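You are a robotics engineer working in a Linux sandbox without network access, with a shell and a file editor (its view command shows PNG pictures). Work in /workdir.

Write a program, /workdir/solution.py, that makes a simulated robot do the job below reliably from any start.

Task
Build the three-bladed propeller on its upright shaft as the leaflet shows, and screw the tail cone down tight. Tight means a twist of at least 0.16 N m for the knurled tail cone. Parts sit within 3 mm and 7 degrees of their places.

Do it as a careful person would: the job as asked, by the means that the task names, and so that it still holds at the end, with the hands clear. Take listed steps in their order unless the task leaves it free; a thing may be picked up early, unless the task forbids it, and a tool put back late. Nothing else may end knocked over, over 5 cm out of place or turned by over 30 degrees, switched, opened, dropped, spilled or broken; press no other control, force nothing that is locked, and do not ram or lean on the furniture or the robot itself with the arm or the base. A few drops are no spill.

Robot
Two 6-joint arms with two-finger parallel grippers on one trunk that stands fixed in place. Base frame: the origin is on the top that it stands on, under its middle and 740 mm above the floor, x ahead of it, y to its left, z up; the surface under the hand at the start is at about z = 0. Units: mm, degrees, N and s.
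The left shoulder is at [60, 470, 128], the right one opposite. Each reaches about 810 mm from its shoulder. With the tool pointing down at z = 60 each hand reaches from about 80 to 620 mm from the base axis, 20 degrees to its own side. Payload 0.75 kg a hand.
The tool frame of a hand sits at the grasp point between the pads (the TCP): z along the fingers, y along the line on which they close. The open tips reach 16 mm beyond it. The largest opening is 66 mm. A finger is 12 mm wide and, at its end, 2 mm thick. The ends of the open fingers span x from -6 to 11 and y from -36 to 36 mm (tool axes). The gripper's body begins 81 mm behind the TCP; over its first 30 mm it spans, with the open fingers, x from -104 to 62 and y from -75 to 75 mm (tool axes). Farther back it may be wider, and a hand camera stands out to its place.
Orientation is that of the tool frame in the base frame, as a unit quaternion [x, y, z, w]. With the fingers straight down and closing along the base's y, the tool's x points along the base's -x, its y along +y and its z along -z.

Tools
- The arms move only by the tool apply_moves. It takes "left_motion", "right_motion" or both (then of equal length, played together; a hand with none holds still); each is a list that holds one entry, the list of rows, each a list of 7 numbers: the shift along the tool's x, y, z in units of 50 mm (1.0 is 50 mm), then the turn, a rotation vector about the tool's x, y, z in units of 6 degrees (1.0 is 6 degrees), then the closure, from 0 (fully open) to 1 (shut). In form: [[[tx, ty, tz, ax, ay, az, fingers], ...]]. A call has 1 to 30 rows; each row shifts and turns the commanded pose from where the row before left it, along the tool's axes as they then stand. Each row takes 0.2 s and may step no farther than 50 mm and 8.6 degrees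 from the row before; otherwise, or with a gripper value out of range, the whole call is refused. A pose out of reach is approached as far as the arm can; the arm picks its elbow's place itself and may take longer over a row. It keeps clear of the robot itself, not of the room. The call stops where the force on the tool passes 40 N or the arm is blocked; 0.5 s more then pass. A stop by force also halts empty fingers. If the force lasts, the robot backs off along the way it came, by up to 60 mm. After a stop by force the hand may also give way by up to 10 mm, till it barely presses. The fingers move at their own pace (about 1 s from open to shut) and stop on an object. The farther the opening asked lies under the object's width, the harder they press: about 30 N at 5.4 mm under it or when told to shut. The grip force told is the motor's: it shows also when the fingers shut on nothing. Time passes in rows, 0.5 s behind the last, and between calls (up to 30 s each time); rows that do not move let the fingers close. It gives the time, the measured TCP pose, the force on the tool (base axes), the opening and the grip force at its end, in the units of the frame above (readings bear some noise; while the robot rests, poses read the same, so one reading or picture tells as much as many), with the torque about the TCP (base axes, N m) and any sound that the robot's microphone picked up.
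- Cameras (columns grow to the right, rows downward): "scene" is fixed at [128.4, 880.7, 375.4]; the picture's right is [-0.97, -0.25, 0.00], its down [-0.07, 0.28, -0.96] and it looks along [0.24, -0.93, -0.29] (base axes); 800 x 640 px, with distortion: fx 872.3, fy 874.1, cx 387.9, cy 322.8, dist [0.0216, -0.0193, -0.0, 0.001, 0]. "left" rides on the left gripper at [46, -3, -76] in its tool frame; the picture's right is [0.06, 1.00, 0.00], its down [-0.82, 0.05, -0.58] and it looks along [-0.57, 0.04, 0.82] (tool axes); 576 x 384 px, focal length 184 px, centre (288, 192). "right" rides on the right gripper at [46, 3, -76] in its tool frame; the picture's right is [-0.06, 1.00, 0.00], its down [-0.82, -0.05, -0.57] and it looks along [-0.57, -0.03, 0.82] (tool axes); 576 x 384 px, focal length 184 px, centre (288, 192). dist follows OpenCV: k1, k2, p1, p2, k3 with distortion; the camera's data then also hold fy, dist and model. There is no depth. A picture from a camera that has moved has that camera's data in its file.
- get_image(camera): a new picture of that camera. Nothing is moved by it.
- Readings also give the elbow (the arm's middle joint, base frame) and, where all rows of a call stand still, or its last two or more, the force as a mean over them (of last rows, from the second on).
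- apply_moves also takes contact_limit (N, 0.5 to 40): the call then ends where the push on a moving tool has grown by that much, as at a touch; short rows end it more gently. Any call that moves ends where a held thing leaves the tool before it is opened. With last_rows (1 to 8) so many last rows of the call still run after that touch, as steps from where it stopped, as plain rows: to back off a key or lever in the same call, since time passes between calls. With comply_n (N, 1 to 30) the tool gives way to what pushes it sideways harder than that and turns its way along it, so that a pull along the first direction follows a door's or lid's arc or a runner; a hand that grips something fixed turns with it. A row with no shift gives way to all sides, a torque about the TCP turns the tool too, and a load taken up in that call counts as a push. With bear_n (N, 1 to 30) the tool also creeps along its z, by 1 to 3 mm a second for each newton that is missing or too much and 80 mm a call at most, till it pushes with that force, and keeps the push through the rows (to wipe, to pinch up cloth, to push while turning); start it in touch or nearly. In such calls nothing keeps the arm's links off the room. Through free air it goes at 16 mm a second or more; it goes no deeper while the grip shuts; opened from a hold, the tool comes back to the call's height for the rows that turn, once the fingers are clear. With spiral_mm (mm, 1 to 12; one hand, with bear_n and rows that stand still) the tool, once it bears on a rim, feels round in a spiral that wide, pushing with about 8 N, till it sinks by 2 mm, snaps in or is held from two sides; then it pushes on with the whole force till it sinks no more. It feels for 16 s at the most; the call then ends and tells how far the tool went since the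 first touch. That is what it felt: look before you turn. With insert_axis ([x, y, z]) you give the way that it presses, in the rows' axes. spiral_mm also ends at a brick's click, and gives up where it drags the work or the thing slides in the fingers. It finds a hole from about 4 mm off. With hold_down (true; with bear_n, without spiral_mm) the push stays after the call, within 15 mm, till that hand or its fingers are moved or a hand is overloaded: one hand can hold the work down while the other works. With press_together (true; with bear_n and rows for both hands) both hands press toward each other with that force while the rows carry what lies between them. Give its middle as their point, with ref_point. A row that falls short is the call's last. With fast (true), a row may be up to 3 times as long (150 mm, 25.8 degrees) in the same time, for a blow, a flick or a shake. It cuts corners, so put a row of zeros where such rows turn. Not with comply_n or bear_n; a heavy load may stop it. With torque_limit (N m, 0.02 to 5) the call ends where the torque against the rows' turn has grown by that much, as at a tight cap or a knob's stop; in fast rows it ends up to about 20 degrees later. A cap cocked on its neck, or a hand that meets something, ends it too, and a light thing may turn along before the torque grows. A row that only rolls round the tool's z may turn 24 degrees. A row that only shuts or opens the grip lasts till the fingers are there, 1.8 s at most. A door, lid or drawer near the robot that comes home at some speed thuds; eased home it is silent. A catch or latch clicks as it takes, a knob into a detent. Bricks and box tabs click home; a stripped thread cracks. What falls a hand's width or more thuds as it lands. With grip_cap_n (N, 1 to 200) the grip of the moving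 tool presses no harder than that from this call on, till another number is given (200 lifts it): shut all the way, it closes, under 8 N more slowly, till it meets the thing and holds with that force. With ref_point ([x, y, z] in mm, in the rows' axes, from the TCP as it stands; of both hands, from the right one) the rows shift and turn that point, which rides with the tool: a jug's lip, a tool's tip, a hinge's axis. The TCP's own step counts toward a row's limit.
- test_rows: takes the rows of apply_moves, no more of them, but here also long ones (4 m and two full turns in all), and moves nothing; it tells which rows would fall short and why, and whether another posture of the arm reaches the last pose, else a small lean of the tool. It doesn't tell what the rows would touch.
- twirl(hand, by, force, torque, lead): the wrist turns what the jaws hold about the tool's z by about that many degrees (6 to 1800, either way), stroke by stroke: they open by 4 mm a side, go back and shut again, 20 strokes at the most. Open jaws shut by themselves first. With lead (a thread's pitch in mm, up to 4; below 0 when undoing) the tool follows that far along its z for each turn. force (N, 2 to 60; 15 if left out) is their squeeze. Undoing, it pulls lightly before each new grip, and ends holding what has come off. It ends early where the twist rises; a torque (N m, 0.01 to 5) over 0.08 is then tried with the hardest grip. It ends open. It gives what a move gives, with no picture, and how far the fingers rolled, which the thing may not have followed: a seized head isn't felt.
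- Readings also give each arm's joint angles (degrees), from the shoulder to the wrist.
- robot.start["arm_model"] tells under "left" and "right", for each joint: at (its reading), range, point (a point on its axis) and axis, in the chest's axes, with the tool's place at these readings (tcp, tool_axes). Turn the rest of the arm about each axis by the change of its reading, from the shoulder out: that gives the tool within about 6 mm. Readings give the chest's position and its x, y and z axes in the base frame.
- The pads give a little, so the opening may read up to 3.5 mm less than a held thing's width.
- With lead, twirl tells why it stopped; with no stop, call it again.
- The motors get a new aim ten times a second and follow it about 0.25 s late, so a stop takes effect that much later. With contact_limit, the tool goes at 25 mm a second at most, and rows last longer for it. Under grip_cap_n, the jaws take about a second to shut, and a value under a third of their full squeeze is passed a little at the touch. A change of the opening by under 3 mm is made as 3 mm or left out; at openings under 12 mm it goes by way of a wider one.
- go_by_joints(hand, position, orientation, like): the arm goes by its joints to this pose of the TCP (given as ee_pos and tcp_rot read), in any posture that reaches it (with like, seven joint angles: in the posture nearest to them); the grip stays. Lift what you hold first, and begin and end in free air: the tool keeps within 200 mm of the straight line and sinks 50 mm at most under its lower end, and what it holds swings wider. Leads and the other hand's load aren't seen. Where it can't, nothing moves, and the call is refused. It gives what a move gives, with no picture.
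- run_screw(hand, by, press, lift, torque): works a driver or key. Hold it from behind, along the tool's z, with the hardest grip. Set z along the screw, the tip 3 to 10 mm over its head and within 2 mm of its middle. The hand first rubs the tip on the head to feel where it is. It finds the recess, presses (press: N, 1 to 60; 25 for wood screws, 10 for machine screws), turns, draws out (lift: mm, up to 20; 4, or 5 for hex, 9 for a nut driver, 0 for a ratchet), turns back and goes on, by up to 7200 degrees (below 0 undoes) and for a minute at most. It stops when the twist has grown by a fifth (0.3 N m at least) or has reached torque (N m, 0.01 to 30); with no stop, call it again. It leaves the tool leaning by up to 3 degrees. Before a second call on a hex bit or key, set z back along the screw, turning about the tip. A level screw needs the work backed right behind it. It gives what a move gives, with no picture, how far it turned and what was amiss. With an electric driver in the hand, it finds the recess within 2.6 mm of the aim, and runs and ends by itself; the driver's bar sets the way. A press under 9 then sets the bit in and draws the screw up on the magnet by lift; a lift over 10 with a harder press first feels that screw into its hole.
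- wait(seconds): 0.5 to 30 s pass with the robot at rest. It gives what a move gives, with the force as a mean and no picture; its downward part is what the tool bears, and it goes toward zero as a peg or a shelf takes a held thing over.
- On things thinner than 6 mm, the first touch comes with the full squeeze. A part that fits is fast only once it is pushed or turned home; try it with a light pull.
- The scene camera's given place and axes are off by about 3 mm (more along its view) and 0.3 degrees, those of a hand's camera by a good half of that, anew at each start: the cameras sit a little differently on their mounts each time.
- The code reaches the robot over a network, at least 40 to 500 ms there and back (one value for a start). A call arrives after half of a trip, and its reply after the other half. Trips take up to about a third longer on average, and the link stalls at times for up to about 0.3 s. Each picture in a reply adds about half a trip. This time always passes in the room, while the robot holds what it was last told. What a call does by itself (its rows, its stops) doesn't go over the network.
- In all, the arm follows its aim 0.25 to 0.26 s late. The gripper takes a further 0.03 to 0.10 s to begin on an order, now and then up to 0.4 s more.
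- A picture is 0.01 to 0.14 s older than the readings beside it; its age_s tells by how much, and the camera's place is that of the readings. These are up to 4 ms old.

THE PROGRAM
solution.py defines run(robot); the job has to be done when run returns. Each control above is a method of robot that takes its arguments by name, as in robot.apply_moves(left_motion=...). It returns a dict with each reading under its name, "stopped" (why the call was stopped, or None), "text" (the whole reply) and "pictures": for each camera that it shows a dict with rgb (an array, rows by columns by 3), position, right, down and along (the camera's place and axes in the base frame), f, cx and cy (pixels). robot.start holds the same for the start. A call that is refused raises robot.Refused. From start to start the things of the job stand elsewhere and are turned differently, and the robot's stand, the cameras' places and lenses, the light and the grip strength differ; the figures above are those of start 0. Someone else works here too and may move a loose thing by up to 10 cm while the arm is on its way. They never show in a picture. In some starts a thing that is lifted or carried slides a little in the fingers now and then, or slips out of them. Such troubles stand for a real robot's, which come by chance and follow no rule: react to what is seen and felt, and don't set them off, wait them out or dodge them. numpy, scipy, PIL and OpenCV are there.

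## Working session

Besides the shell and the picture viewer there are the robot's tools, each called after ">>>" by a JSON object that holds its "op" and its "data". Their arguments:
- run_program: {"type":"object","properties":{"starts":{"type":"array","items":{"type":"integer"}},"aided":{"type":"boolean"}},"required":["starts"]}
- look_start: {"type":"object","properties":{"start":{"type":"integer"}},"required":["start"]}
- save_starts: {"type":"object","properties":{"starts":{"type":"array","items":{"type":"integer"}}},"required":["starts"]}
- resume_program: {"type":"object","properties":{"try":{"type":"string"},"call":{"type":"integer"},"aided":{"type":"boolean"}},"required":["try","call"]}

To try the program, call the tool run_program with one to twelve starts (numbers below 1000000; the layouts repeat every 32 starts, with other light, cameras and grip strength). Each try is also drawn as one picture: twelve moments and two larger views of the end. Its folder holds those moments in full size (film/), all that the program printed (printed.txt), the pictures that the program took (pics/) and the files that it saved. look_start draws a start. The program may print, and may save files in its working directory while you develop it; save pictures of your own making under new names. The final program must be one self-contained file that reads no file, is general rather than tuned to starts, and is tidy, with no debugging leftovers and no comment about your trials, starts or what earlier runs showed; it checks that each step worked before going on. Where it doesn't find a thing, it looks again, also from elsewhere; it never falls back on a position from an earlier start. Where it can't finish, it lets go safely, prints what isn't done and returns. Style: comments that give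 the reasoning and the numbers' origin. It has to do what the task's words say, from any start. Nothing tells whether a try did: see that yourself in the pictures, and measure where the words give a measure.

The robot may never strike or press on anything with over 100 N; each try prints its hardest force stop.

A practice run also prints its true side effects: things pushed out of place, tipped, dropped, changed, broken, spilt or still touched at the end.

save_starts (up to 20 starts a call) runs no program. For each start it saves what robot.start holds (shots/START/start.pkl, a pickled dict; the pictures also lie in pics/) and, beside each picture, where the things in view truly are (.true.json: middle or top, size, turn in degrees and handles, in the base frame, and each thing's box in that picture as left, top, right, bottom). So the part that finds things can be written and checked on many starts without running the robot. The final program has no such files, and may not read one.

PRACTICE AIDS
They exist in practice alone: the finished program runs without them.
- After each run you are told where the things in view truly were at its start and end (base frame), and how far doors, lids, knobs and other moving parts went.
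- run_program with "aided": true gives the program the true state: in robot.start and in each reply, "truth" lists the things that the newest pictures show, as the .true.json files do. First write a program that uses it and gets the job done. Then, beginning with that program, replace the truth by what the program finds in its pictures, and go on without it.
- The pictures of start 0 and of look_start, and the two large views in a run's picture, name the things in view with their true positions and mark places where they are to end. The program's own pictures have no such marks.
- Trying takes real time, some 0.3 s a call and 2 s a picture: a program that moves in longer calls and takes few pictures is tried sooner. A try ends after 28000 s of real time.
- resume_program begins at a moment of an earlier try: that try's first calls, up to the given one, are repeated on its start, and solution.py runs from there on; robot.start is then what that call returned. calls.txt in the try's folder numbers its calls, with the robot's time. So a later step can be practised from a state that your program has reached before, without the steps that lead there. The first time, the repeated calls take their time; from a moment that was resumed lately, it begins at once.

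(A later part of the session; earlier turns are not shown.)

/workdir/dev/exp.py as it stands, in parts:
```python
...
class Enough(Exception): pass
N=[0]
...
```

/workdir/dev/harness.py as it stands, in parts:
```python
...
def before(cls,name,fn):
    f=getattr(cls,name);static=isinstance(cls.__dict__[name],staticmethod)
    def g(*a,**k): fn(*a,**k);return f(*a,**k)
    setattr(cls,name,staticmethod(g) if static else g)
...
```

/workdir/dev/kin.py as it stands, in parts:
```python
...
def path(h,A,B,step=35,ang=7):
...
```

View /tmp/m213.png

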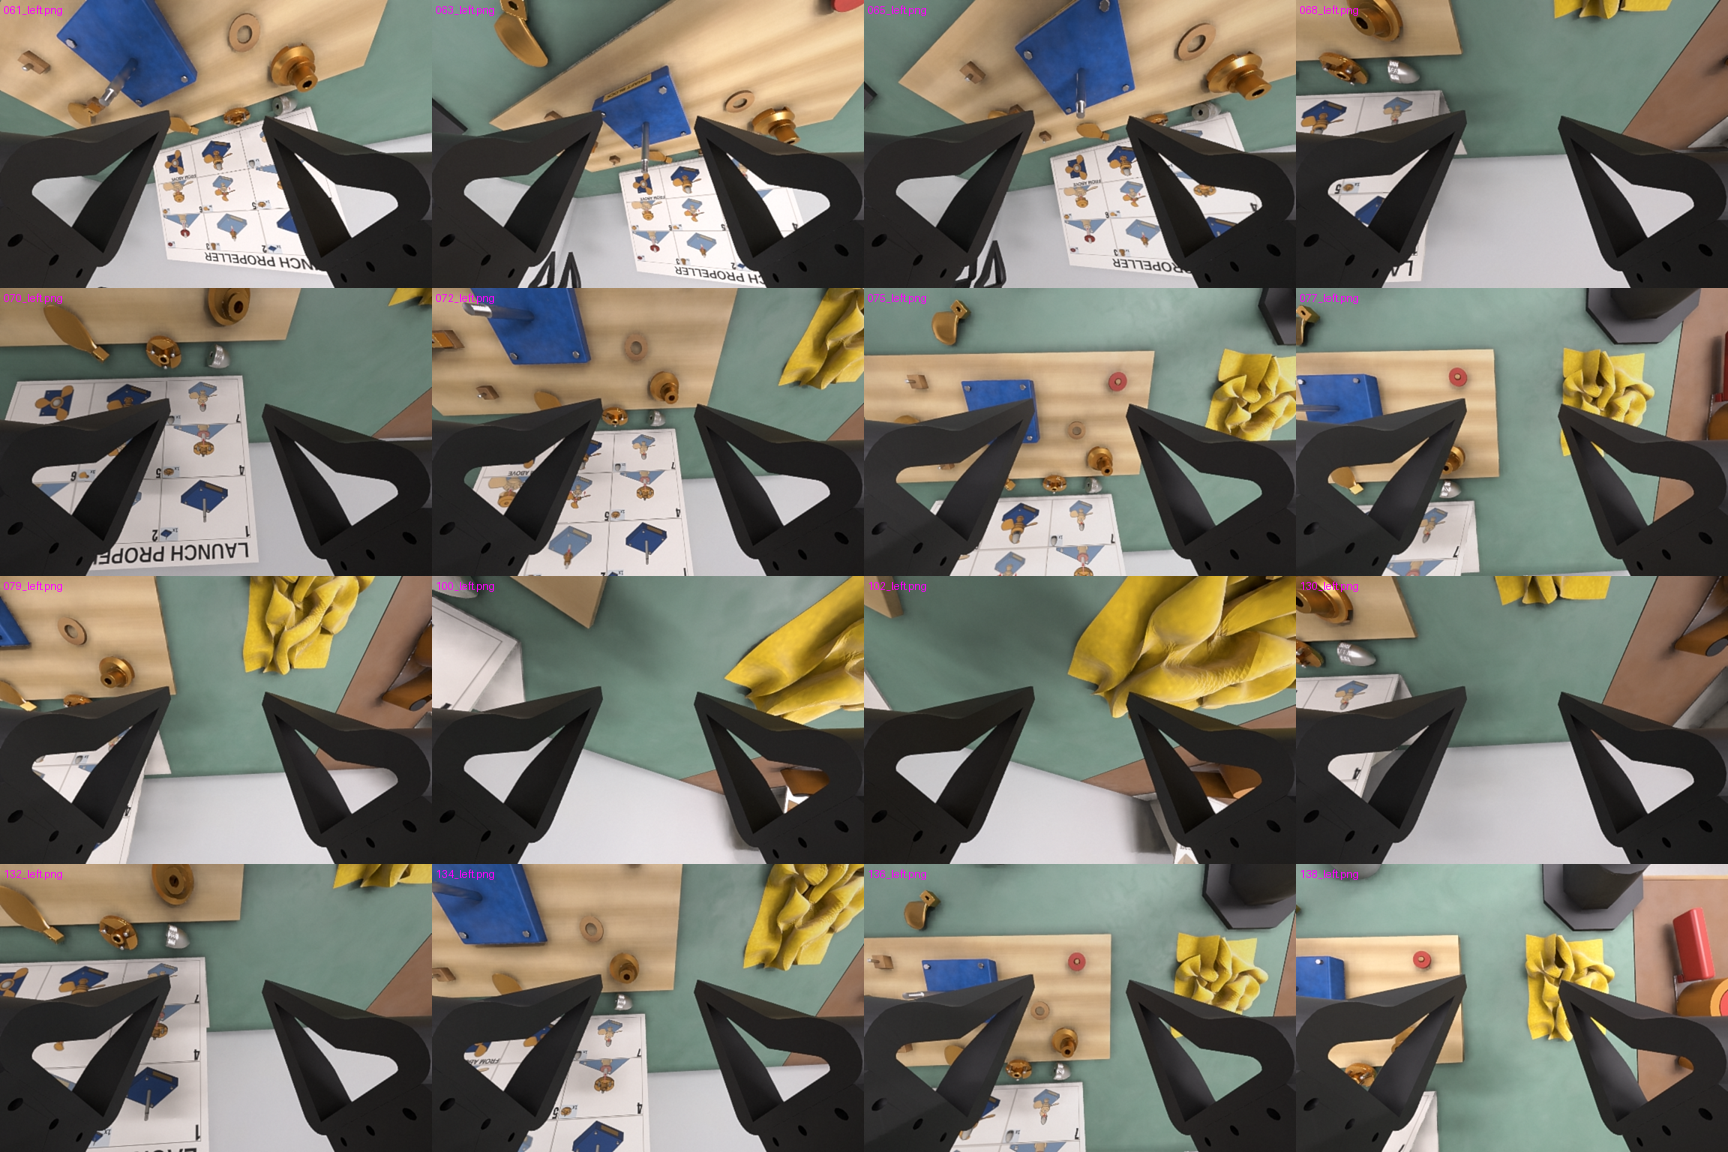

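```bash
cd /workdir; cat build.sh; ls dev; cat dev/wrap*.py 2>/dev/null | head -220; nproc; grep -n "SKINS\b" src/a_geom.py; sed -n '/^class Shape/,/^def /p' src/a_geom.py
```

```text
#!/bin/bash
# build.sh dev|final
cd /workdir; cat src/*.py > dev/prog.py
if [ "$1" = final ]; then cp dev/prog.py solution.py; else cat > solution.py <<'F'
import sys
sys.path.insert(0,'/workdir/dev')
from harness import run
F
fi
A.pkl
L0.pkl
S_bearing.pkl
S_cone.pkl
S_dowelled.pkl
S_toothed.pkl
S_vane.pkl
S_washer.pkl
T_bearing1.pkl
T_cone1.pkl
T_dowelled1.pkl
T_toothed1.pkl
T_vane-1.pkl
T_vane1.pkl
T_washer1.pkl
__pycache__
aims.py
calls.py
collect.py
dbg.py
drops.py
drops2.py
ed.py
exp.py
exp_bak.py
exp_build.py
exp_plain.py
harness.py
jt.py
jumps.py
kin.py
margins.py
o1.txt
o2.txt
parts.py
prog.py
prog034.py
ratios.py
rec.py
resume.txt
sheet.py
shp.py
sum.sh
t1.py
t10.py
t11.py
t12.py
t13.py
t14.py
t15.py
t16.py
t2.py
t20.py
t21.py
t22.py
t23.py
t24.py
t25.py
t3.py
t4.py
t5.py
t6.py
t7.py
t8.py
t9.py
t_bias.py
t_block.py
t_close.py
t_elbow.py
t_entry.py
t_flip.py
t_fric.py
t_fric2.py
t_gather.py
t_gather2.py
t_gauge.py
t_gauge0.py
t_hub.py
t_lift.py
t_lower.py
t_pic.py
t_plan.py
t_reach.py
t_reach2.py
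t_reach3.py
t_reach4.py
t_read.py
t_routes.py
t_routes2.py
t_routes3.py
t_short.py
t_snug.py
t_stock.py
t_stray.py
t_stray2.py
t_survey.py
t_swing.py
t_trav.py
t_vane.py
t_vane2.py
t_why.py
vis.py
vs.py
2
257:SKINS = {kind: shape.skin() for kind, shape in SHAPES.items()}
class Shape:
    """A union of convex solids, with samples along the edges that can show in a picture.

    holes are rims (centre, radius, side). sheets are solids that hide and collide but
    whose own edges are no true ones; curves gives their outline. keep picks the edge
    samples that are worth matching.
    """

    def __init__(self, solids, holes=(), sheets=(), curves=(), step=1.5, keep=None):
        self.solids = [*solids, *sheets]
        self.planes = [planes_of(s) for s in self.solids]
        self.corners = np.vstack(self.solids)
        self.hull = self.corners[ConvexHull(self.corners).vertices]
        self.middle = (self.hull.min(0) + self.hull.max(0)) / 2
        rows = [row for s in solids for row in self._edge_samples(s, step)]
        for centre, radius, side in holes:
            for a in np.linspace(0, 2 * np.pi, max(12, round(9 * radius / step)), False):
                c, s = np.cos(a), np.sin(a)
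                rows.append([*np.add(centre, (radius * c, radius * s, 0)), -s, c, 0,
                             0, 0, side, 0, 0, side, 1, 1])
        for curve in curves:
            for p, t in zip(curve, np.gradient(curve, axis=0)):
                rows.append([*p, *t / length(t), 0, 0, 1, 0, 0, -1, 1, length(t) / step])
        rows = np.array(rows, float)
        if keep:
            rows = rows[keep(rows[:, :3])]
        self.point, self.tangent, self.face_a, self.face_b = np.split(rows[:, :12], 4, 1)
        self.sharp, self.weight = rows[:, 12] > 0, rows[:, 13]

    @staticmethod
    def _edge_samples(points, step):
        hull = ConvexHull(points)
        normals = hull.equations[:, :3]
        for i, (corners, neighbours) in enumerate(zip(hull.simplices, hull.neighbors)):
            for k, j in enumerate(neighbours):
                fold = normals[i] @ normals[j]
                if j < i or fold > .99999:
                    continue
                a, b = points[np.delete(corners, k)]
                span = length(b - a)
                n = max(1, round(span / step))
                for t in (np.arange(n) + .5) / n:
                    # A fold under 25 degrees is a facet of a round face, not an edge.
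                    yield [*(a + t * (b - a)), *(b - a) / span, *normals[i], *normals[j],
                           fold < np.cos(25 * DEG), span / n / step]

    def hides(self, points, eye):
        """Which points the shape hides from the eye (both in the shape's axes)."""
        rays = eye - points
        hidden = np.zeros(len(points), bool)
        for planes in self.planes:
            slope = rays @ planes[:, :3].T
            depth = points @ planes[:, :3].T + planes[:, 3] + .15  # a face hides not itself
            t = -depth / np.where(abs(slope) < 1e-9, 1e-9, slope)
            enter = np.where(slope < 0, t, -1e9).max(1)
            leave = np.where(slope >= 0, t, 1e9).min(1)
            hidden |= (enter < leave) & (leave > 0) & (enter < 1)
        return hidden

    def edges(self, eye, outline_only):
        rays = eye - self.point
        a, b = (self.face_a * rays).sum(1) > 0, (self.face_b * rays).sum(1) > 0
        shown = np.flatnonzero((a != b) | (self.sharp & a & b & (not outline_only)))
        return shown[~self.hides(self.point[shown], eye)]

    def skin(self, step=2.5):
        """Points all over the surface, about step apart, for collision tests."""
        points = []
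        for solid in self.solids:
            for a, b, c in solid[ConvexHull(solid).simplices]:
                n = int(max(length(a - b), length(b - c), length(c - a)) / step * 1.5) + 1
                i, j = np.triu_indices(n + 1)
                points.append(a + np.outer(i / n, b - a) + np.outer(1 - j / n, c - a))
        points = np.vstack(points)
        return points[np.unique((points / step).round(), axis=0, return_index=True)[1]]


def sectors(radius, half_width, bottom, top):
```

```bash
cd /workdir; sed -n '150,289p' src/a_geom.py
```

```text
                c, s = np.cos(a), np.sin(a)
                rows.append([*np.add(centre, (radius * c, radius * s, 0)), -s, c, 0,
                             0, 0, side, 0, 0, side, 1, 1])
        for curve in curves:
            for p, t in zip(curve, np.gradient(curve, axis=0)):
                rows.append([*p, *t / length(t), 0, 0, 1, 0, 0, -1, 1, length(t) / step])
        rows = np.array(rows, float)
        if keep:
            rows = rows[keep(rows[:, :3])]
        self.point, self.tangent, self.face_a, self.face_b = np.split(rows[:, :12], 4, 1)
        self.sharp, self.weight = rows[:, 12] > 0, rows[:, 13]

    @staticmethod
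    def _edge_samples(points, step):
        hull = ConvexHull(points)
        normals = hull.equations[:, :3]
        for i, (corners, neighbours) in enumerate(zip(hull.simplices, hull.neighbors)):
            for k, j in enumerate(neighbours):
                fold = normals[i] @ normals[j]
                if j < i or fold > .99999:
                    continue
                a, b = points[np.delete(corners, k)]
                span = length(b - a)
                n = max(1, round(span / step))
                for t in (np.arange(n) + .5) / n:
                    # A fold under 25 degrees is a facet of a round face, not an edge.
                    yield [*(a + t * (b - a)), *(b - a) / span, *normals[i], *normals[j],
                           fold < np.cos(25 * DEG), span / n / step]

    def hides(self, points, eye):
        """Which points the shape hides from the eye (both in the shape's axes)."""
        rays = eye - points
        hidden = np.zeros(len(points), bool)
        for planes in self.planes:
            slope = rays @ planes[:, :3].T
            depth = points @ planes[:, :3].T + planes[:, 3] + .15  # a face hides not itself
            t = -depth / np.where(abs(slope) < 1e-9, 1e-9, slope)
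            enter = np.where(slope < 0, t, -1e9).max(1)
            leave = np.where(slope >= 0, t, 1e9).min(1)
            hidden |= (enter < leave) & (leave > 0) & (enter < 1)
        return hidden

    def edges(self, eye, outline_only):
        rays = eye - self.point
        a, b = (self.face_a * rays).sum(1) > 0, (self.face_b * rays).sum(1) > 0
        shown = np.flatnonzero((a != b) | (self.sharp & a & b & (not outline_only)))
        return shown[~self.hides(self.point[shown], eye)]

    def skin(self, step=2.5):
        """Points all over the surface, about step apart, for collision tests."""
        points = []
        for solid in self.solids:
            for a, b, c in solid[ConvexHull(solid).simplices]:
                n = int(max(length(a - b), length(b - c), length(c - a)) / step * 1.5) + 1
                i, j = np.triu_indices(n + 1)
                points.append(a + np.outer(i / n, b - a) + np.outer(1 - j / n, c - a))
        points = np.vstack(points)
        return points[np.unique((points / step).round(), axis=0, return_index=True)[1]]


def sectors(radius, half_width, bottom, top):
    """What three channels along 0, 120 and 240 degrees leave standing of a disc."""
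    edge = np.arcsin(half_width / radius)
    a = np.linspace(edge, 120 * DEG - edge, 10)
    plan = [*zip(radius * np.cos(a), radius * np.sin(a)), (half_width / 3 ** .5, half_width)]
    points = [(x, y, z) for x, y in plan for z in (bottom, top)]
    return [carry(turn(2, spin), points) for spin in (0, 120, 240)]


def vane_shape():
    """Origin in the middle of the root's hole, blade along x; the same upside down."""
    edge = np.array([(8.4, 4, 4), (12, 6.5, 5.7), (18, 9.7, 8), (26, 15, 10.3),
                     (34, 19.6, 11.4), (42, 23.3, 11.7), (48, 22.7, 10.2), (54, 20.8, 8.5),
                     (60, 17.2, 6.5), (65, 12.1, 3.9), (68, 5, 1.5), (68.5, 0, 0)])
    other = edge * (1, -1, -1)
    sheets = [np.vstack([edge[i:i + 2], other[i:i + 2],
                         box(edge[i:i + 2, 0], (0,), (-1, 1) if i > 1 else (-4, 4))])
              for i in range(len(edge) - 1)]
    t = np.arange(1, len(edge) - 1, .25) + .125
    curve = np.array([np.interp(t, np.arange(len(edge)), c) for c in edge.T]).T
    return Shape([box((-7.6, 8.4), (-8, 8), (-6.8, 6.8))], sheets=sheets,
                 holes=[((0, 0, 6.8), 2.7, 1), ((0, 0, -6.8), 2.7, -1)],
                 curves=[curve, curve * (1, -1, -1)], step=1.2)


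# All sizes were measured in close-up pictures and are good to about 0.2 mm. A turned
# part has its origin in the middle of the face that goes down.
DOWEL_CIRCLE = 17
SHAPES = {
    'bearing': Shape([lathe([(16, 0), (16, 5)]), lathe([(10.9, 5), (10.9, 28)])],
                     holes=[((0, 0, 28), 4.9, 1), ((0, 0, 0), 5, -1)]),
    'washer': Shape([lathe([(16, 0), (16, 4)])],
                    holes=[((0, 0, 4), 5.8, 1), ((0, 0, 0), 5.8, -1)]),
    'dowelled half': Shape(
        [lathe([(21, 0), (26, 4.4), (26, 8)], 48), lathe([(8, 8), (8, 22)], 24),
         *sectors(26, 8.5, 8, 11),
         *(carry(turn(2, spin), lathe([(2.5, 8), (2.5, 19.4)], 16, (DOWEL_CIRCLE, 0)))
           for spin in (0, 120, 240))],
        holes=[((0, 0, 22), 4.9, 1), ((0, 0, 0), 4.9, -1)]),
    'vane': vane_shape(),
    'toothed half': Shape(
        [lathe([(26, 10), (26, 12.2), (19.1, 20)], 48), *sectors(25.4, 8.3, 0, 10)],
        holes=[((0, 0, 20), 4.85, 1), ((0, 0, 10), 4.85, -1)]),
    'cone': Shape([lathe([(16, 0), (16, 12)]),
                   lathe([(15.5, 12), (15.2, 17), (14.2, 22), (12.2, 27), (8.8, 32), (5, 36),
                          (1.8, 38)])], holes=[((0, 0, 0), 4.1, -1)]),
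}
SKINS = {kind: shape.skin() for kind, shape in SHAPES.items()}
COLOURS = {kind: 'brass' for kind in SHAPES} | {'washer': 'red', 'cone': 'steel'}

# The board and the block have their origins on the table, under the shaft as it first stands.
BOARD_X, BOARD_Y, BOARD_TOP = (-100, 150), (-270, 270), 12
BLOCK_HALF, BLOCK_TOP, SHAFT_TOP = 55.65, 38, 115
PEGS = [(23 + 80 * i, -142) for i in (-1, 0, 1)]
RING, WASHER_POST = (40, 130), (-50, 205)
BOARD = Shape([box(BOARD_X, BOARD_Y, (0, BOARD_TOP))], step=5)
BOARD_RIM = Shape(BOARD.solids, step=5, keep=lambda p: p[:, 2] > BOARD_TOP - .1)
# Only the top of the block shows blue; its edges are rounded by 2.2 mm.
BLOCK = Shape([np.vstack([
    box((-BLOCK_HALF + dx, BLOCK_HALF - dx), (-BLOCK_HALF + dy, BLOCK_HALF - dy), (z,))
    for inset, z in ((0, BOARD_TOP), (0, 35.8), (.17, 36.65), (.65, 37.35), (1.35, 37.83),
                     (2.2, BLOCK_TOP))
    for dx, dy in ((inset, 2.2), (2.2, inset))])], step=3,
    keep=lambda p: (p[:, 2] > 35.7) & (abs(p[:, :2]).min(1) < 52))
STEELWORK = Shape([lathe([(4.8, BLOCK_TOP), (4.8, 99)], 24),
                   lathe([(4.5, 99), (4.5, SHAFT_TOP)], 24),
                   *(lathe([(4.2, BLOCK_TOP), (4.2, 42.3)], 12, (x, y))
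                     for x in (-44, 44) for y in (-44, 44))],
                  step=2, keep=lambda p: p[:, 2] > BLOCK_TOP + .1)
STANDS = Shape([*(box((x - 10.85, x + 10.85), (y - 8.9, y + 8.9), (BOARD_TOP, 24))
                  for x, y in PEGS), lathe([(17.9, BOARD_TOP), (17.9, 18.3)], 32, RING)],
               holes=[((*RING, 18.3), 8.9, 1)], step=2,
               sheets=[*(lathe([(2.5, 24), (2.5, 36)], 8, at) for at in PEGS),
                       lathe([(8, BOARD_TOP), (8, 20)], 12, WASHER_POST),
                       lathe([(4.5, 20), (4.5, 27)], 12, WASHER_POST)],
               keep=lambda p: p[:, 2] > BOARD_TOP + .1)
# The leaflet is a card 297 mm high that leans back; its top edge stands 265 mm high.
LEAFLET_TOP, LEAFLET_RUN = 265, 134
```

```bash
cd /workdir; cat dev/harness.py; cat dev/exp.py; cat dev/exp_plain.py; cat dev/resume.txt; cat dev/ed.py
```

```text
import sys,os,json,pickle,time,traceback,glob
os.environ['OMP_NUM_THREADS']=os.environ['OPENBLAS_NUM_THREADS']='1'
from rec import *
import prog,dbg
from dbg import *
cv2.setNumThreads(1)
prog.Job=Job=Builder
R=None;J=None;PICS=[];LOG=None
def log(*a):
    R.t=R.last.get('time_s',R.__dict__.get('tt',0));R.tt=R.t
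    print(f"[{R.base+R.n} {R.t:.0f}s]",*a,file=LOG)
def checkpoint(j,tag=''):
    r=j.arms[0].robot
    for a in j.arms:a.robot=None
    pickle.dump(j,open(f'ck_{R.base+R.n}.pkl','wb'))
    for a in j.arms:a.robot=r
    log('CHECKPOINT',R.base+R.n,tag)
def shot(view,label,items=None,centre=None,h=70,z=3):
    j=J;arm=view.arm;tool=view.pose@invert(arm.mount)
    if items is None:
        items=[(s,j.bench.board if s in (BOARD,STANDS) else j.bench.block,(255,0,255)) for s in (BOARD,BLOCK,STEELWORK,STANDS)]+[(p.shape,p.pose if p.in_hand is None else tool@p.in_hand,(0,255,255)) for p in j.bench.parts if p.in_hand is None or p is arm.load]
    c=carry(tool,(3,0,24)) if centre is None else centre
    os.makedirs('v',exist_ok=True)
    cv2.imwrite(f'v/{view.n:04d}_{label}.jpg',lab(draw(view,items,z,(c,h)),f'{view.n} {label}')[...,::-1],[cv2.IMWRITE_JPEG_QUALITY,93])
def wrap(cls,name,after):
    f=getattr(cls,name);static=isinstance(cls.__dict__[name],staticmethod)
    def g(*a,**k):
        r=f(*a,**k);after(r,*a,**k);return r
    setattr(cls,name,staticmethod(g) if static else g)
def before(cls,name,fn):
    f=getattr(cls,name);static=isinstance(cls.__dict__[name],staticmethod)
    def g(*a,**k): fn(*a,**k);return f(*a,**k)
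    setattr(cls,name,staticmethod(g) if static else g)
def aview(v,arm,p): v.arm=arm;v.n=R.base+R.n
wrap(Arm,'view',aview)
wrap(Arm,'locate',lambda r,arm,v,l:(not r or abs(arm.play).max()>.9) and log('locate',arm.side,r,'play',arm.play))
wrap(Scout,'look',lambda v,j,arm:shot(v,'look'))
wrap(Scout,'sight',lambda r,j,p,vs:(log('sight',p.kind,f'{p.score:.2f}',desc(p.pose)),[shot(v,'sight',centre=p.middle,h=50,z=4) for v in vs]))
wrap(Builder,'in_place',lambda r,j,vs,p:r or log('NOT IN PLACE',p.kind))
wrap(Scout,'gauge',lambda v,j,arm,**k:(log('gauge',f'{arm.load.score:.2f}',arm.load.in_hand[:3,3].round(1),rotvec((arm.load.in_hand@invert(getattr(arm.load,'first',arm.load.in_hand)))[:3,:3]).round(1)),shot(v,'gauge'),arm.load.__dict__.setdefault('first',arm.load.in_hand)))
wrap(Scout,'take_stock',lambda r,j,vs:(log('stock board',j.bench.board[:2,3].round(),'leaflet',j.bench.leaflet),[log('   ',p.kind,f'{p.score:.2f}',desc(p.pose)) for p in j.bench.parts if not p.fitted]))
wrap(Handler,'let_go',lambda r,*a:[p.__dict__.pop('first',0) for p in J.bench.parts])
LAST=[None]
def amiss(r,arm,seat):
    if LAST[0]!=R.n: log('miss',r.round(1))
    LAST[0]=R.n
wrap(Builder,'miss',amiss)
wrap(Builder,'find_on_stack',lambda r,j,vs,kind,seat:log('on_stack',kind,f'{r[0]:.2f}',gap(seat,r[1]).round(1)))
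wrap(Builder,'follow_hub',lambda r,j,*a:r and log(f'hub {r:.1f} -> {j.heading:.1f}'))
wrap(Builder,'find_cone',lambda r,j,arm,p:log(f'cone {r:.2f} score {p.score:.2f}',(p.pose-j.bench.block)[:2,3],'hand',(arm.pose-p.pose)[:3,3]))
wrap(Builder,'check_stack',lambda r,j,vs,kind:(log('stack',[(p.kind[:4],bool(p.home)) for p in j.bench.stack if p.kind==kind]),[shot(v,'stack',centre=j.bench.block[:3,3]+(0,0,80),h=70) for v in vs]))
def pdesc(p):
    T=p.goal;return f"{p.part.kind} {p.arm.side} cost {p.cost:.1f} at {p.part.pose[:3,3].round()} lean {angle_between(T[:3,2],-UP):.0f} grip {angle_between(p.grip[:3,2],-UP):.0f}"
before(Handler,'set_down',lambda j,a,r:log('set_down',desc(r)))
before(Handler,'put_aside',lambda j,a:log('PUT ASIDE'))
wrap(Planner,'allowed_pick',lambda p,*a:log('=== PLAN',p and pdesc(p)))
wrap(Arm,'allowed',lambda r,arm,T:r or log('BARRED',arm.side,arm.barred[-1].round()))
wrap(Bench,'stray_area',lambda r,b,v:r>150 and log('stray',r))
wrap(Builder,'snug',lambda r,arm:log(f'snug {r:.3f} roll {arm.joints[5]:.1f}'))
wrap(Bench,'follow_board',lambda r,b,v:log('BOARD',desc(b.board)))
wrap(Handler,'pick',lambda r,j,_,p:log('picked',r,r and f'lean {angle_between(p.pose[:3,2],-UP):.0f} grip {angle_between(_.part.in_hand[:3,2],-UP):.0f}'))
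before(Builder,'advance',lambda j,k:checkpoint(j,k))
before(Builder,'recover',lambda j,k,n:(log('RECOVER',k,n),checkpoint(j,'recover')))
before(Builder,'retake',lambda j,p:log('RETAKE',p.kind))
before(Builder,'start_on',lambda j,a:log('start_on'))
before(Arm,'feel_for_hole',lambda a:log('SPIRAL'))
wrap(Arm,'play_rows',lambda r,arm,*a,**k:(r or R.last.get('sound') or 'heard' in R.last['text'] or 'microphone' in R.last['text']) and log('STOP',r,[l for l in R.last['text'].split('\n') if 'sound' in l or 'heard' in l or 'microphone' in l]))
wrap(Arm,'roll',lambda r,arm,to,*a,**k:k and log('roll',r,f'{arm.joints[5]:.1f} twist {arm.twist:.3f} F',R.last[arm.side+'_wrist_force']))
wrap(Arm,'settle',lambda r,arm,goal,point=(0,0,16),*a,**k:r or log('settle',r,gap(arm.pose,goal,point).round(1)))
wrap(Arm,'grip',lambda r,arm,half:half==0 and log('grip',arm.side,half,'->',arm.half,R.last[arm.side+'_grasp_force']))
wrap(Scout,'travel',lambda r,j,arm,q,*a,**k:(abs(arm.joints-q).max()>2.5) and log('travel',arm.side,arm.joints-q))
wrap(Bench,'move_block',lambda r,b,T:log('BLOCK',gap(b.board,T)[[0,1,5]].round(1)))
def tinit(self,*a): Exception.__init__(self,*a);log('TROUBLE',*a)
Trouble.__init__=tinit
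def run(robot):
    global R,J,LOG
    R=Rec(robot);R.base=0;LOG=open('log.txt','w',buffering=1);t=time.time()
    import exp
    try:
        if 'scene' not in robot.start.get('pictures',{}):
            C=[(int(l.split()[1]),pickle.load(open('/workdir/runs/%s/ck_%s.pkl'%tuple(l.split()),'rb'))) for l in open('/workdir/dev/resume.txt') if l.strip()]
            R.base,J=min(C,key=lambda c:min([length(a.read[:3,3]-robot.start[a.side+'_ee_pos']) for a in c[1].arms if a.side+'_ee_pos' in robot.start] or [0]) if 0 else sum(length(a.read[:3,3]-robot.start[a.side+'_ee_pos']) for a in c[1].arms if a.side+'_ee_pos' in robot.start))
            J.bench.__dict__.setdefault('block',J.bench.board)
            for a in J.arms:
                a.robot=R;a.__dict__.setdefault('told_error',np.zeros(3))
                if np.ndim(a.force)==0:a.force=np.zeros(3)
            for a in J.arms:
                if a.side+'_ee_pos' in robot.start: assert length(a.read[:3,3]-robot.start[a.side+'_ee_pos'])<8,('DIVERGED',a.read[:3,3],robot.start[a.side+'_ee_pos'])
        else: J=Builder(R);getattr(exp,'RAW',0) or J.first_survey()
        exp.main(J,R)
    except Exception: traceback.print_exc(file=LOG);traceback.print_exc(limit=-2,file=sys.stdout)
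    log('wall',time.time()-t,'robot',R.wall,'cpu',time.process_time())
wrap(Builder,'lower',lambda r,j,arm,seat,h:r or log('LOWER FAILED',arm.load.kind,h))
def nspin(j,s):
    if sys._getframe(2).f_code.co_name=='check_stack' and s: log(f'ANCHOR {s:.1f}')
before(Builder,'note_spin',nspin)
from harness import *
class Enough(Exception): pass
N=[0]
def count(j,k,n):
    N[0]+=1
    if N[0]>7: raise Enough()
before(Builder,'recover',count)
def torque_test(j):
    part=j.bench.stack[-1];part=[p for p in j.bench.stack if p.kind=='cone'][0]
    arm,seat=j.retake(part);j.take_hold(arm,part);arm.roll(arm.joints[5]);q0=arm.joints[5]
    for i in range(14):
        arm.send([arm.aim@turn(2,1)]*4)
        log('TQ',i+1,f'lag {joints_for(arm.side,arm.aim)[5]-arm.joints[5]:.2f} moved {arm.joints[5]-q0:.2f} twist {arm.twist:.3f}',R.last['text'].split('time_s')[0],[l for l in R.last['text'].split('\n')[1:] if not l.startswith(('left','right','chest'))])
    j.let_go(arm,5)
def main(j,R):
    try:
        j.build();print('BUILT')
    except Trouble as t: print('GIVEN UP',t,j.remaining())
    except Enough: print('ENOUGH')
    j.stand_clear()
def main(j,R):
    try:
        if os.path.exists('/workdir/dev/recover_first') and R.base: j.recover(j.remaining()[0],int(open("/workdir/dev/recover_first").read() or 0))
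        j.build();print('BUILT')
    except Trouble as t: print('GIVEN UP',t,j.remaining())
    except Enough: print('ENOUGH')
    j.stand_clear()

# practice only (aided runs): let go of each part once in mid carry, to exercise the recovery
import random
DROPPED=set()
plain=Arm.play_rows
A0=[None]
before(Arm,'send',lambda a,aims:A0.__setitem__(0,a.aim))
def dropping(arm,rows,**k):
    import harness
    J,R=harness.J,harness.R
    names=[sys._getframe(i).f_code.co_name for i in range(1,6)];aim,A0[0]=A0[0],None
    if 'truth' in R.start and not R.base and arm.load is not None and 'travel' in names and aim is not None:
        key=arm.load.kind,sum(p.kind==arm.load.kind for p in J.bench.stack)
        n=random.randint(4,10)
        if key not in DROPPED and len(rows)>=n and random.random()<.85:
            DROPPED.add(key);N[0]-=1
            m=arm.motion(rows[:n]);r=m[arm.side+'_motion'][0]
            for row in r[-2:]: row[6]=max(0,1-(arm.half+4)/WIDEST)
            arm.note(arm.robot.apply_moves(**m))
            for row in rows[:n]: aim=aim@nudge(np.eye(4),row)
            arm.aim=aim
            log('DROP',key,arm.pose[:3,3].round())
            arm.note(arm.robot.apply_moves(**arm.motion(np.zeros((5,6)))))
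            raise Trouble('dropped on purpose')
    return plain(arm,rows,**k)
Arm.play_rows=dropping

def until(j,k):
    if os.path.exists('/workdir/dev/until'):
        import harness
        if harness.R.base and k in open('/workdir/dev/until').read().strip().split(','): raise Enough()
before(Builder,'advance',until)
from harness import *
class Enough(Exception): pass
N=[0]
def count(j,k,n):
    N[0]+=1
    if N[0]>7: raise Enough()
before(Builder,'recover',count)
def torque_test(j):
    part=j.bench.stack[-1];part=[p for p in j.bench.stack if p.kind=='cone'][0]
    arm,seat=j.retake(part);j.take_hold(arm,part);arm.roll(arm.joints[5]);q0=arm.joints[5]
    for i in range(14):
        arm.send([arm.aim@turn(2,1)]*4)
        log('TQ',i+1,f'lag {joints_for(arm.side,arm.aim)[5]-arm.joints[5]:.2f} moved {arm.joints[5]-q0:.2f} twist {arm.twist:.3f}',R.last['text'].split('time_s')[0],[l for l in R.last['text'].split('\n')[1:] if not l.startswith(('left','right','chest'))])
    j.let_go(arm,5)
def main(j,R):
    try:
        j.build();print('BUILT')
    except Trouble as t: print('GIVEN UP',t,j.remaining())
    except Enough: print('ENOUGH')
    j.stand_clear()
def main(j,R):
    try:
        if os.path.exists('/workdir/dev/recover_first') and R.base: j.recover(j.remaining()[0],int(open("/workdir/dev/recover_first").read() or 0))
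        j.build();print('BUILT')
    except Trouble as t: print('GIVEN UP',t,j.remaining())
    except Enough: print('ENOUGH')
    j.stand_clear()
042_start8 319
def sub(path, old, new, cnt=1):
    path='/workdir/'+path
    s=open(path).read()
    assert old in s,(path,old)
    open(path,'w').write(s.replace(old,new,cnt))
def between(path,a,b,new):
    """replaces from the start of a up to (not including) b"""
    path='/workdir/'+path
    s=open(path).read();i=s.index(a);k=s.index(b,i+len(a)) if b else len(s)
    open(path,'w').write(s[:i]+new+s[k:])
```

```bash
cd /workdir; cp dev/exp.py dev/exp_stress.py; cp dev/exp_plain.py dev/exp.py; cat >> dev/exp.py <<'E'
import copy
def dump(j,views):
    import harness
    R=harness.R
    vs=[]
    for v in views:
        c=copy.copy(v);c.__dict__.pop('arm',None);c._classes={};vs.append(c)
    pickle.dump((j.bench,vs,j.disproved),open(f'stock_{R.base+R.n}.pkl','wb'))
before(Scout,'take_stock',dump)
def stop(j,k):
    import harness
    if os.path.exists('/workdir/dev/stop_early') and (N[0]>=2 or k!='bearing'): raise Enough()
before(Builder,'advance',stop)
E
touch dev/stop_early; ls dev/recover_first dev/until 2>&1; ./build.sh dev
```

```text
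ls: cannot access 'dev/recover_first': No such file or directory
ls: cannot access 'dev/until': No such file or directory
```

>>> {"op": "run_program", "data": {"starts": [213]}}

```text
start 213: the program ran to its end; ended at 150 s after 77 calls; force stops 0; side effects: none; picture: runs/052_start213/film.png
truly, at the start (base frame, mm): flanged stern bearing middle [362.0, 210.0, 20.0], turned -71.0 degrees; red thrust washer middle [220.0, 130.0, 22.0], turned -90.0 degrees; dowelled hub half middle [435.0, 2.0, 18.0], turned -11.0 degrees; propeller vane middle [123.0, -147.0, 6.0], turned -59.0 degrees; propeller vane middle [293.0, -247.0, 30.0], turned -90.0 degrees; propeller vane middle [410.0, -117.0, 16.0], turned -145.0 degrees; toothed hub half middle [372.0, 102.0, 22.0], turned 164.0 degrees; knurled tail cone middle [444.0, 94.0, 14.0], turned 101.0 degrees; blue shaft block middle [270.0, -75.0, 64.0], turned -90.0 degrees; propeller board middle [295.0, -75.0, 18.0], turned -90.0 degrees; propeller leaflet middle [575.0, -75.0, 133.0], turned -90.0 degrees; yellow duster middle [278.0, 406.0, 13.0], its own corners [[166.0, 330.0, 1.0], [383.0, 336.0, 1.0], [379.0, 491.0, 1.0], [178.0, 490.0, 1.0]], 40% lying open
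truly, at the end (base frame, mm): flanged stern bearing middle [270.0, -75.0, 52.0], turned 154.0 degrees; red thrust washer middle [220.0, 130.0, 22.0], turned -90.0 degrees; dowelled hub half middle [436.0, 2.0, 18.0], turned -11.0 degrees; propeller vane middle [123.0, -147.0, 6.0], turned -59.0 degrees; propeller vane middle [293.0, -247.0, 30.0], turned -90.0 degrees; propeller vane middle [410.0, -117.0, 15.0], turned -145.0 degrees; toothed hub half middle [372.0, 102.0, 22.0], turned 164.0 degrees; knurled tail cone middle [444.0, 94.0, 14.0], turned 101.0 degrees; yellow duster middle [278.0, 406.0, 13.0], its own corners [[166.0, 330.0, 1.0], [383.0, 336.0, 1.0], [379.0, 491.0, 1.0], [178.0, 490.0, 1.0]], 40% lying open; propeller leaflet middle [575.0, -75.0, 133.0], turned -90.0 degrees; blue shaft block middle [270.0, -75.0, 64.0], turned -90.0 degrees; propeller board middle [295.0, -75.0, 18.0], turned -90.0 degrees
ENOUGH
```

```bash
cd /workdir; ls runs/052_start213 | head -20; sed -n '/^class Arm/,$p' src/c_arm.py | head -190; cat dev/rec.py
```

```text
calls.txt
ck_26.pkl
film
film.png
log.txt
pics
printed.txt
rec.pkl
solution.py
stock_26.pkl
v
class Arm:
    """One arm with its gripper and camera. Poses given to it are true ones."""

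    def __init__(self, robot, side):
        self.robot, self.side = robot, side
        self.note(robot.start)
        self.aim = self.read  # rows count from the last commanded pose
        self.closure, self.load = 0., None
        # The place told with each picture is off by a millimetre that is fixed in base axes.
        told = camera_pose(robot.start['pictures'][side])
        self.given_mount = frame(self.read[:3, :3].T @ told[:3, :3], CAMERAS[side])
        self.told_error = gap(self.read @ self.given_mount, told)[:3]
        self.mount, self.gain = self.given_mount, np.ones(3)
        self.drift = Drift(side)
        self.trim = np.zeros(6)
        self.play = np.zeros(6)  # what the last picture showed beyond the drift
        self.barred = np.zeros((0, 6))  # postures that the robot has refused

    def note(self, reply):
        self.read = frame(Rotation.from_quat(reply[self.side + '_tcp_rot']).as_matrix(),
                          reply[self.side + '_ee_pos'])
        self.half = reply[self.side + '_grip_width'] / 2
        self.force = np.array(reply[self.side + '_wrist_force'])
        self.twist = -self.read[:3, 2] @ reply[self.side + '_torque']  # against tightening

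    @property
    def joints(self):
        return joints_for(self.side, self.read)

    @property
    def pose(self):
        return nudge(self.read, self.drift.error(self.joints) + self.play)

    @property
    def push(self):
        """The force against the waist's swing and against the shoulder's way down. Friction
        reads as up to 30 N along the arm's reach, but as only 3 and 6 N in these."""
        ways = joint_motions(self.side, self.joints)[0][:3, :2].T
        return -ways @ self.force / length(ways)

    @property
    def resting(self):
        return self.push[1] > 9

    @property
    def touching(self):
        return (abs(self.push) > (5, 9)).any() or length(self.force) > 31

    def joints_at(self, pose):
        """The joint readings at which the tool truly has this pose."""
        joints = joints_for(self.side, pose)
        for _ in range(2):
            joints = joints_for(self.side, nudge(pose, -self.drift.error(joints) - self.play))
        return joints

    def motion(self, rows):
        """Shifts and turns in tool axes, in the form and units that the robot takes."""
        return {self.side + '_motion': [
            [[float(v) for v in (*row[:3] / 50, *row[3:] / 6, self.closure)] for row in rows]]}

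    def allowed(self, pose):
        """Asks whether the robot, which keeps clear of itself, would go 5 mm beyond this
        pose. If not, the posture is barred from then on."""
        joints = self.joints_at(pose @ shift(z=5))
        aims = [self.aim, *tool_pose(self.side, np.linspace(self.joints, joints, 13)[1:])]
        rows = [gap(np.eye(4), invert(a) @ b) for a, b in zip(aims, aims[1:])]
        try:
            if 'short' not in self.robot.test_rows(**self.motion(rows))['text']:
                return True
        except self.robot.Refused:  # too long a way to be tested
            return True
        self.barred = np.vstack([self.barred, self.joints_at(pose)])
        return False

    def play_rows(self, rows, **limits):
        """Plays the rows; returns why the call stopped, if it did."""
        try:
            reply = self.robot.apply_moves(**self.motion(rows), **limits)
        except self.robot.Refused as refusal:
            self.aim = self.read
            raise Trouble(str(refusal)) from refusal
        self.note(reply)
        if reply['stopped']:
            self.aim = self.read
        return reply['stopped']

    def send(self, aims):
        """Plays the aims as rows of at most 50 mm and 8.6 degrees, 30 to a call."""
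        rows = []
        for aim in aims:
            start, step = self.aim, gap(self.aim, aim)
            count = int(max(length(step[:3]) / 48, length(step[3:]) / 8.4)) + 1
            for i in range(1, count + 1):
                row = invert(self.aim) @ nudge(start, step * i / count)
                self.aim = nudge(start, step * i / count)
                rows.append(gap(np.eye(4), row))
        for first in range(0, len(rows), 30):
            stopped = self.play_rows(rows[first:first + 30])
            if stopped:
                raise Trouble(stopped.split(';')[0])

    def drive(self, path, dwell=2, free=True):
        """Follows joint angles, aiming ahead by the lag; at rest it aims at the end,
        toward which the joints go on creeping. free says that nothing holds the hand back."""
        path = np.array(path)
        steps = np.diff(np.vstack([self.joints, path]), axis=0)
        if abs(steps).max() > 90:
            raise Trouble('the wrist is at the end of its range')
        way = np.clip(steps / .2, -1, 1)
        ahead = path + way * np.where(way > 0, LAG_FORWARD, LAG_BACKWARD)
        self.send(tool_pose(self.side, [*ahead, *[ahead[-1]] * dwell, path[-1]] + self.trim))
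        short = gap(self.read, self.aim)
        free = free and not self.touching
        if free and (length(short[:2]) > 8 or abs(short[2]) > 19 or length(short[3:]) > 3):
            # More than friction explains: the robot has cut the rows short to keep clear
            # of itself, and counts the next ones from where it is.
            self.aim = tool_pose(self.side, self.joints + self.trim)
        elif free:  # the hand's weight pulls each joint a little off its aim
            self.trim = np.clip(self.trim + .5 * (path[-1] - self.joints), -1, 1)
            # Near full stretch, an aim that has strayed by 2 mm is degrees of the elbow.
            aim = joints_for(self.side, self.aim)
            lag = aim[2] - self.joints[2]
            self.aim = tool_pose(self.side, aim - (lag - np.clip(lag, -1, 1)) * FOLD)

    def catch_up(self):
        """With each push, the pose from which the robot counts its rows strays a little from
        the aim kept here. Over several long moves that shows, while friction evens out."""
        if not self.touching:
            self.aim = shift(*-.25 * gap(self.read, self.aim, (0, 0, -HAND))[:3]) @ self.aim

    def line(self, goal, pace=8, free=True):
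        """Goes straight to a pose, at pace mm a row."""
        start = self.pose
        step = gap(start, goal)
        count = int(max(length(step[:3]) / pace, length(step[3:]) / 5)) + 1
        shares = np.arange(1, count + 1)[:, None] / count
        self.drive(self.joints_at(nudge(np.array([start] * count), shares * step)), free=free)

    def settle(self, goal, point=(0, 0, TIP), across=.6, height=1.5, rounds=8):
        """Works a tool point onto its place. The big joints slip in steps of 2 mm or so,
        so the light wrist, which turns a third of a degree for a mm, takes up the rest."""
        tolerance = np.array([across, across, height, 1.5, 1.5, .8])
        if (abs(gap(self.pose, goal, point)) > (5, 5, 6, 2.5, 2.5, 10)).any():
            self.line(goal, 5)
        for _ in range(rounds):
            miss = gap(self.pose, goal, point) / tolerance
            if max(length(miss[:2]), abs(miss[2]), length(miss[3:5]), abs(miss[5])) < 1:
                return True
            if self.resting and miss[2] < 0:
                break
            motions = joint_motions(self.side, self.joints, point)[0] / tolerance[:, None]
            effort = np.diag([2, 1.5, 1.5, .2, .2, .1])
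            change = np.linalg.solve(motions.T @ motions + effort ** 2, motions.T @ miss)
            self.drive([self.joints + change], dwell=3)
        return False

    def sink(self, degrees):
        """Aims the shoulder alone this much lower. The shaft's top is about level with
        the shoulder, so that goes straight down, and no other joint slips meanwhile."""
        aim = joints_for(self.side, self.aim)
        self.send(tool_pose(self.side, aim + np.outer((.5, 1, 1), (0, degrees, 0, 0, 0, 0))))

    def lift(self, height):
        """Goes up by the shoulder alone, which works at any reach."""
        start = self.joints
        by = height / joint_motions(self.side, start)[0][2, 1]
        self.drive(start + np.outer(np.linspace(0, by, int(height / 6) + 2)[1:], np.eye(6)[1]))

    def wiggle(self):
        """Swings the fingertips round a small circle, twice. One degree is 3.5 mm, of
        which friction swallows half."""
        phase = np.linspace(0, 4 * np.pi, 21)
        swing = np.outer(np.sin(phase), np.eye(6)[3]) + np.outer(np.cos(phase), np.eye(6)[4])
        swing *= np.minimum(1, 2.5 * np.sin(phase / 4))[:, None]
        self.send(tool_pose(self.side, joints_for(self.side, self.aim) + swing))

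    def feel_for_hole(self):
        """Presses straight down and lets the robot's own spiral search for the bore."""
        self.play_rows(np.zeros((3, 6)), bear_n=5, spiral_mm=5,
                       insert_axis=(-self.pose[2, :3]).tolist())
        self.aim = self.read

    def roll(self, to, pace=23, **limits):
        """Turns the last joint alone toward this angle, at pace degrees a row, in one call.
        Returns whether it was stopped."""
        by = np.clip(to - joints_for(self.side, self.aim)[5], -30 * pace, 30 * pace)
        count = min(int(abs(by) / pace) + 1, 30)
        self.aim = self.aim @ turn(2, by)
        return bool(self.play_rows(np.tile((0, 0, 0, 0, 0, by / count), (count, 1)), **limits))

import pickle,cv2,numpy as np,time
def pack(r):
    r=dict(r)
    if 'pictures' in r: r['pictures']={k:{**p,'rgb':cv2.imencode('.png',p['rgb'])[1]} for k,p in r['pictures'].items()}
    return r
def unpack(r):
    r=dict(r)
    if 'pictures' in r: r['pictures']={k:{**p,'rgb':cv2.imdecode(p['rgb'],1)} for k,p in r['pictures'].items()}
    return r
class Rec:
    def __init__(s,robot):
        s.robot=robot;s.start=robot.start;s.Refused=robot.Refused;s.f=open('rec.pkl','wb');s.n=0;s.last=robot.start;s.wall=0;pickle.dump(('start',{},pack(robot.start)),s.f)
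    def __getattr__(s,name):
        def call(**kw):
            t=time.time();r=getattr(s.robot,name)(**kw);s.wall+=time.time()-t;s.n+=1;s.last=r;pickle.dump((name,kw,pack(r)),s.f);s.f.flush();return r
        return call
def load(run):
    f=open(f'/workdir/runs/{run}/rec.pkl','rb');L=[]
    while True:
        try: L.append(pickle.load(f))
        except EOFError: return L
class End(BaseException): pass
class Replay:
    """feeds recorded replies; moves are matched loosely, pictures in order"""
    class Refused(Exception): pass
    def __init__(s,run,n=0): s.L=load(run);s.start=unpack(s.L[0][2]);s.n=n;s.last=s.start;s.wall=0
    def __getattr__(s,name):
        def call(**kw):
            if s.n+1>=len(s.L): raise End()
            if name=='get_image':
                while s.L[s.n+1][0]!=name:
                    s.n+=1
                    if s.n+1>=len(s.L): raise End()
            elif s.L[s.n+1][0]=='get_image':
                return [r for k,_,r in s.L[:s.n+1] if k!='get_image'][-1]
            s.n+=1;s.last=unpack(s.L[s.n][2]);return s.last
        return call
```

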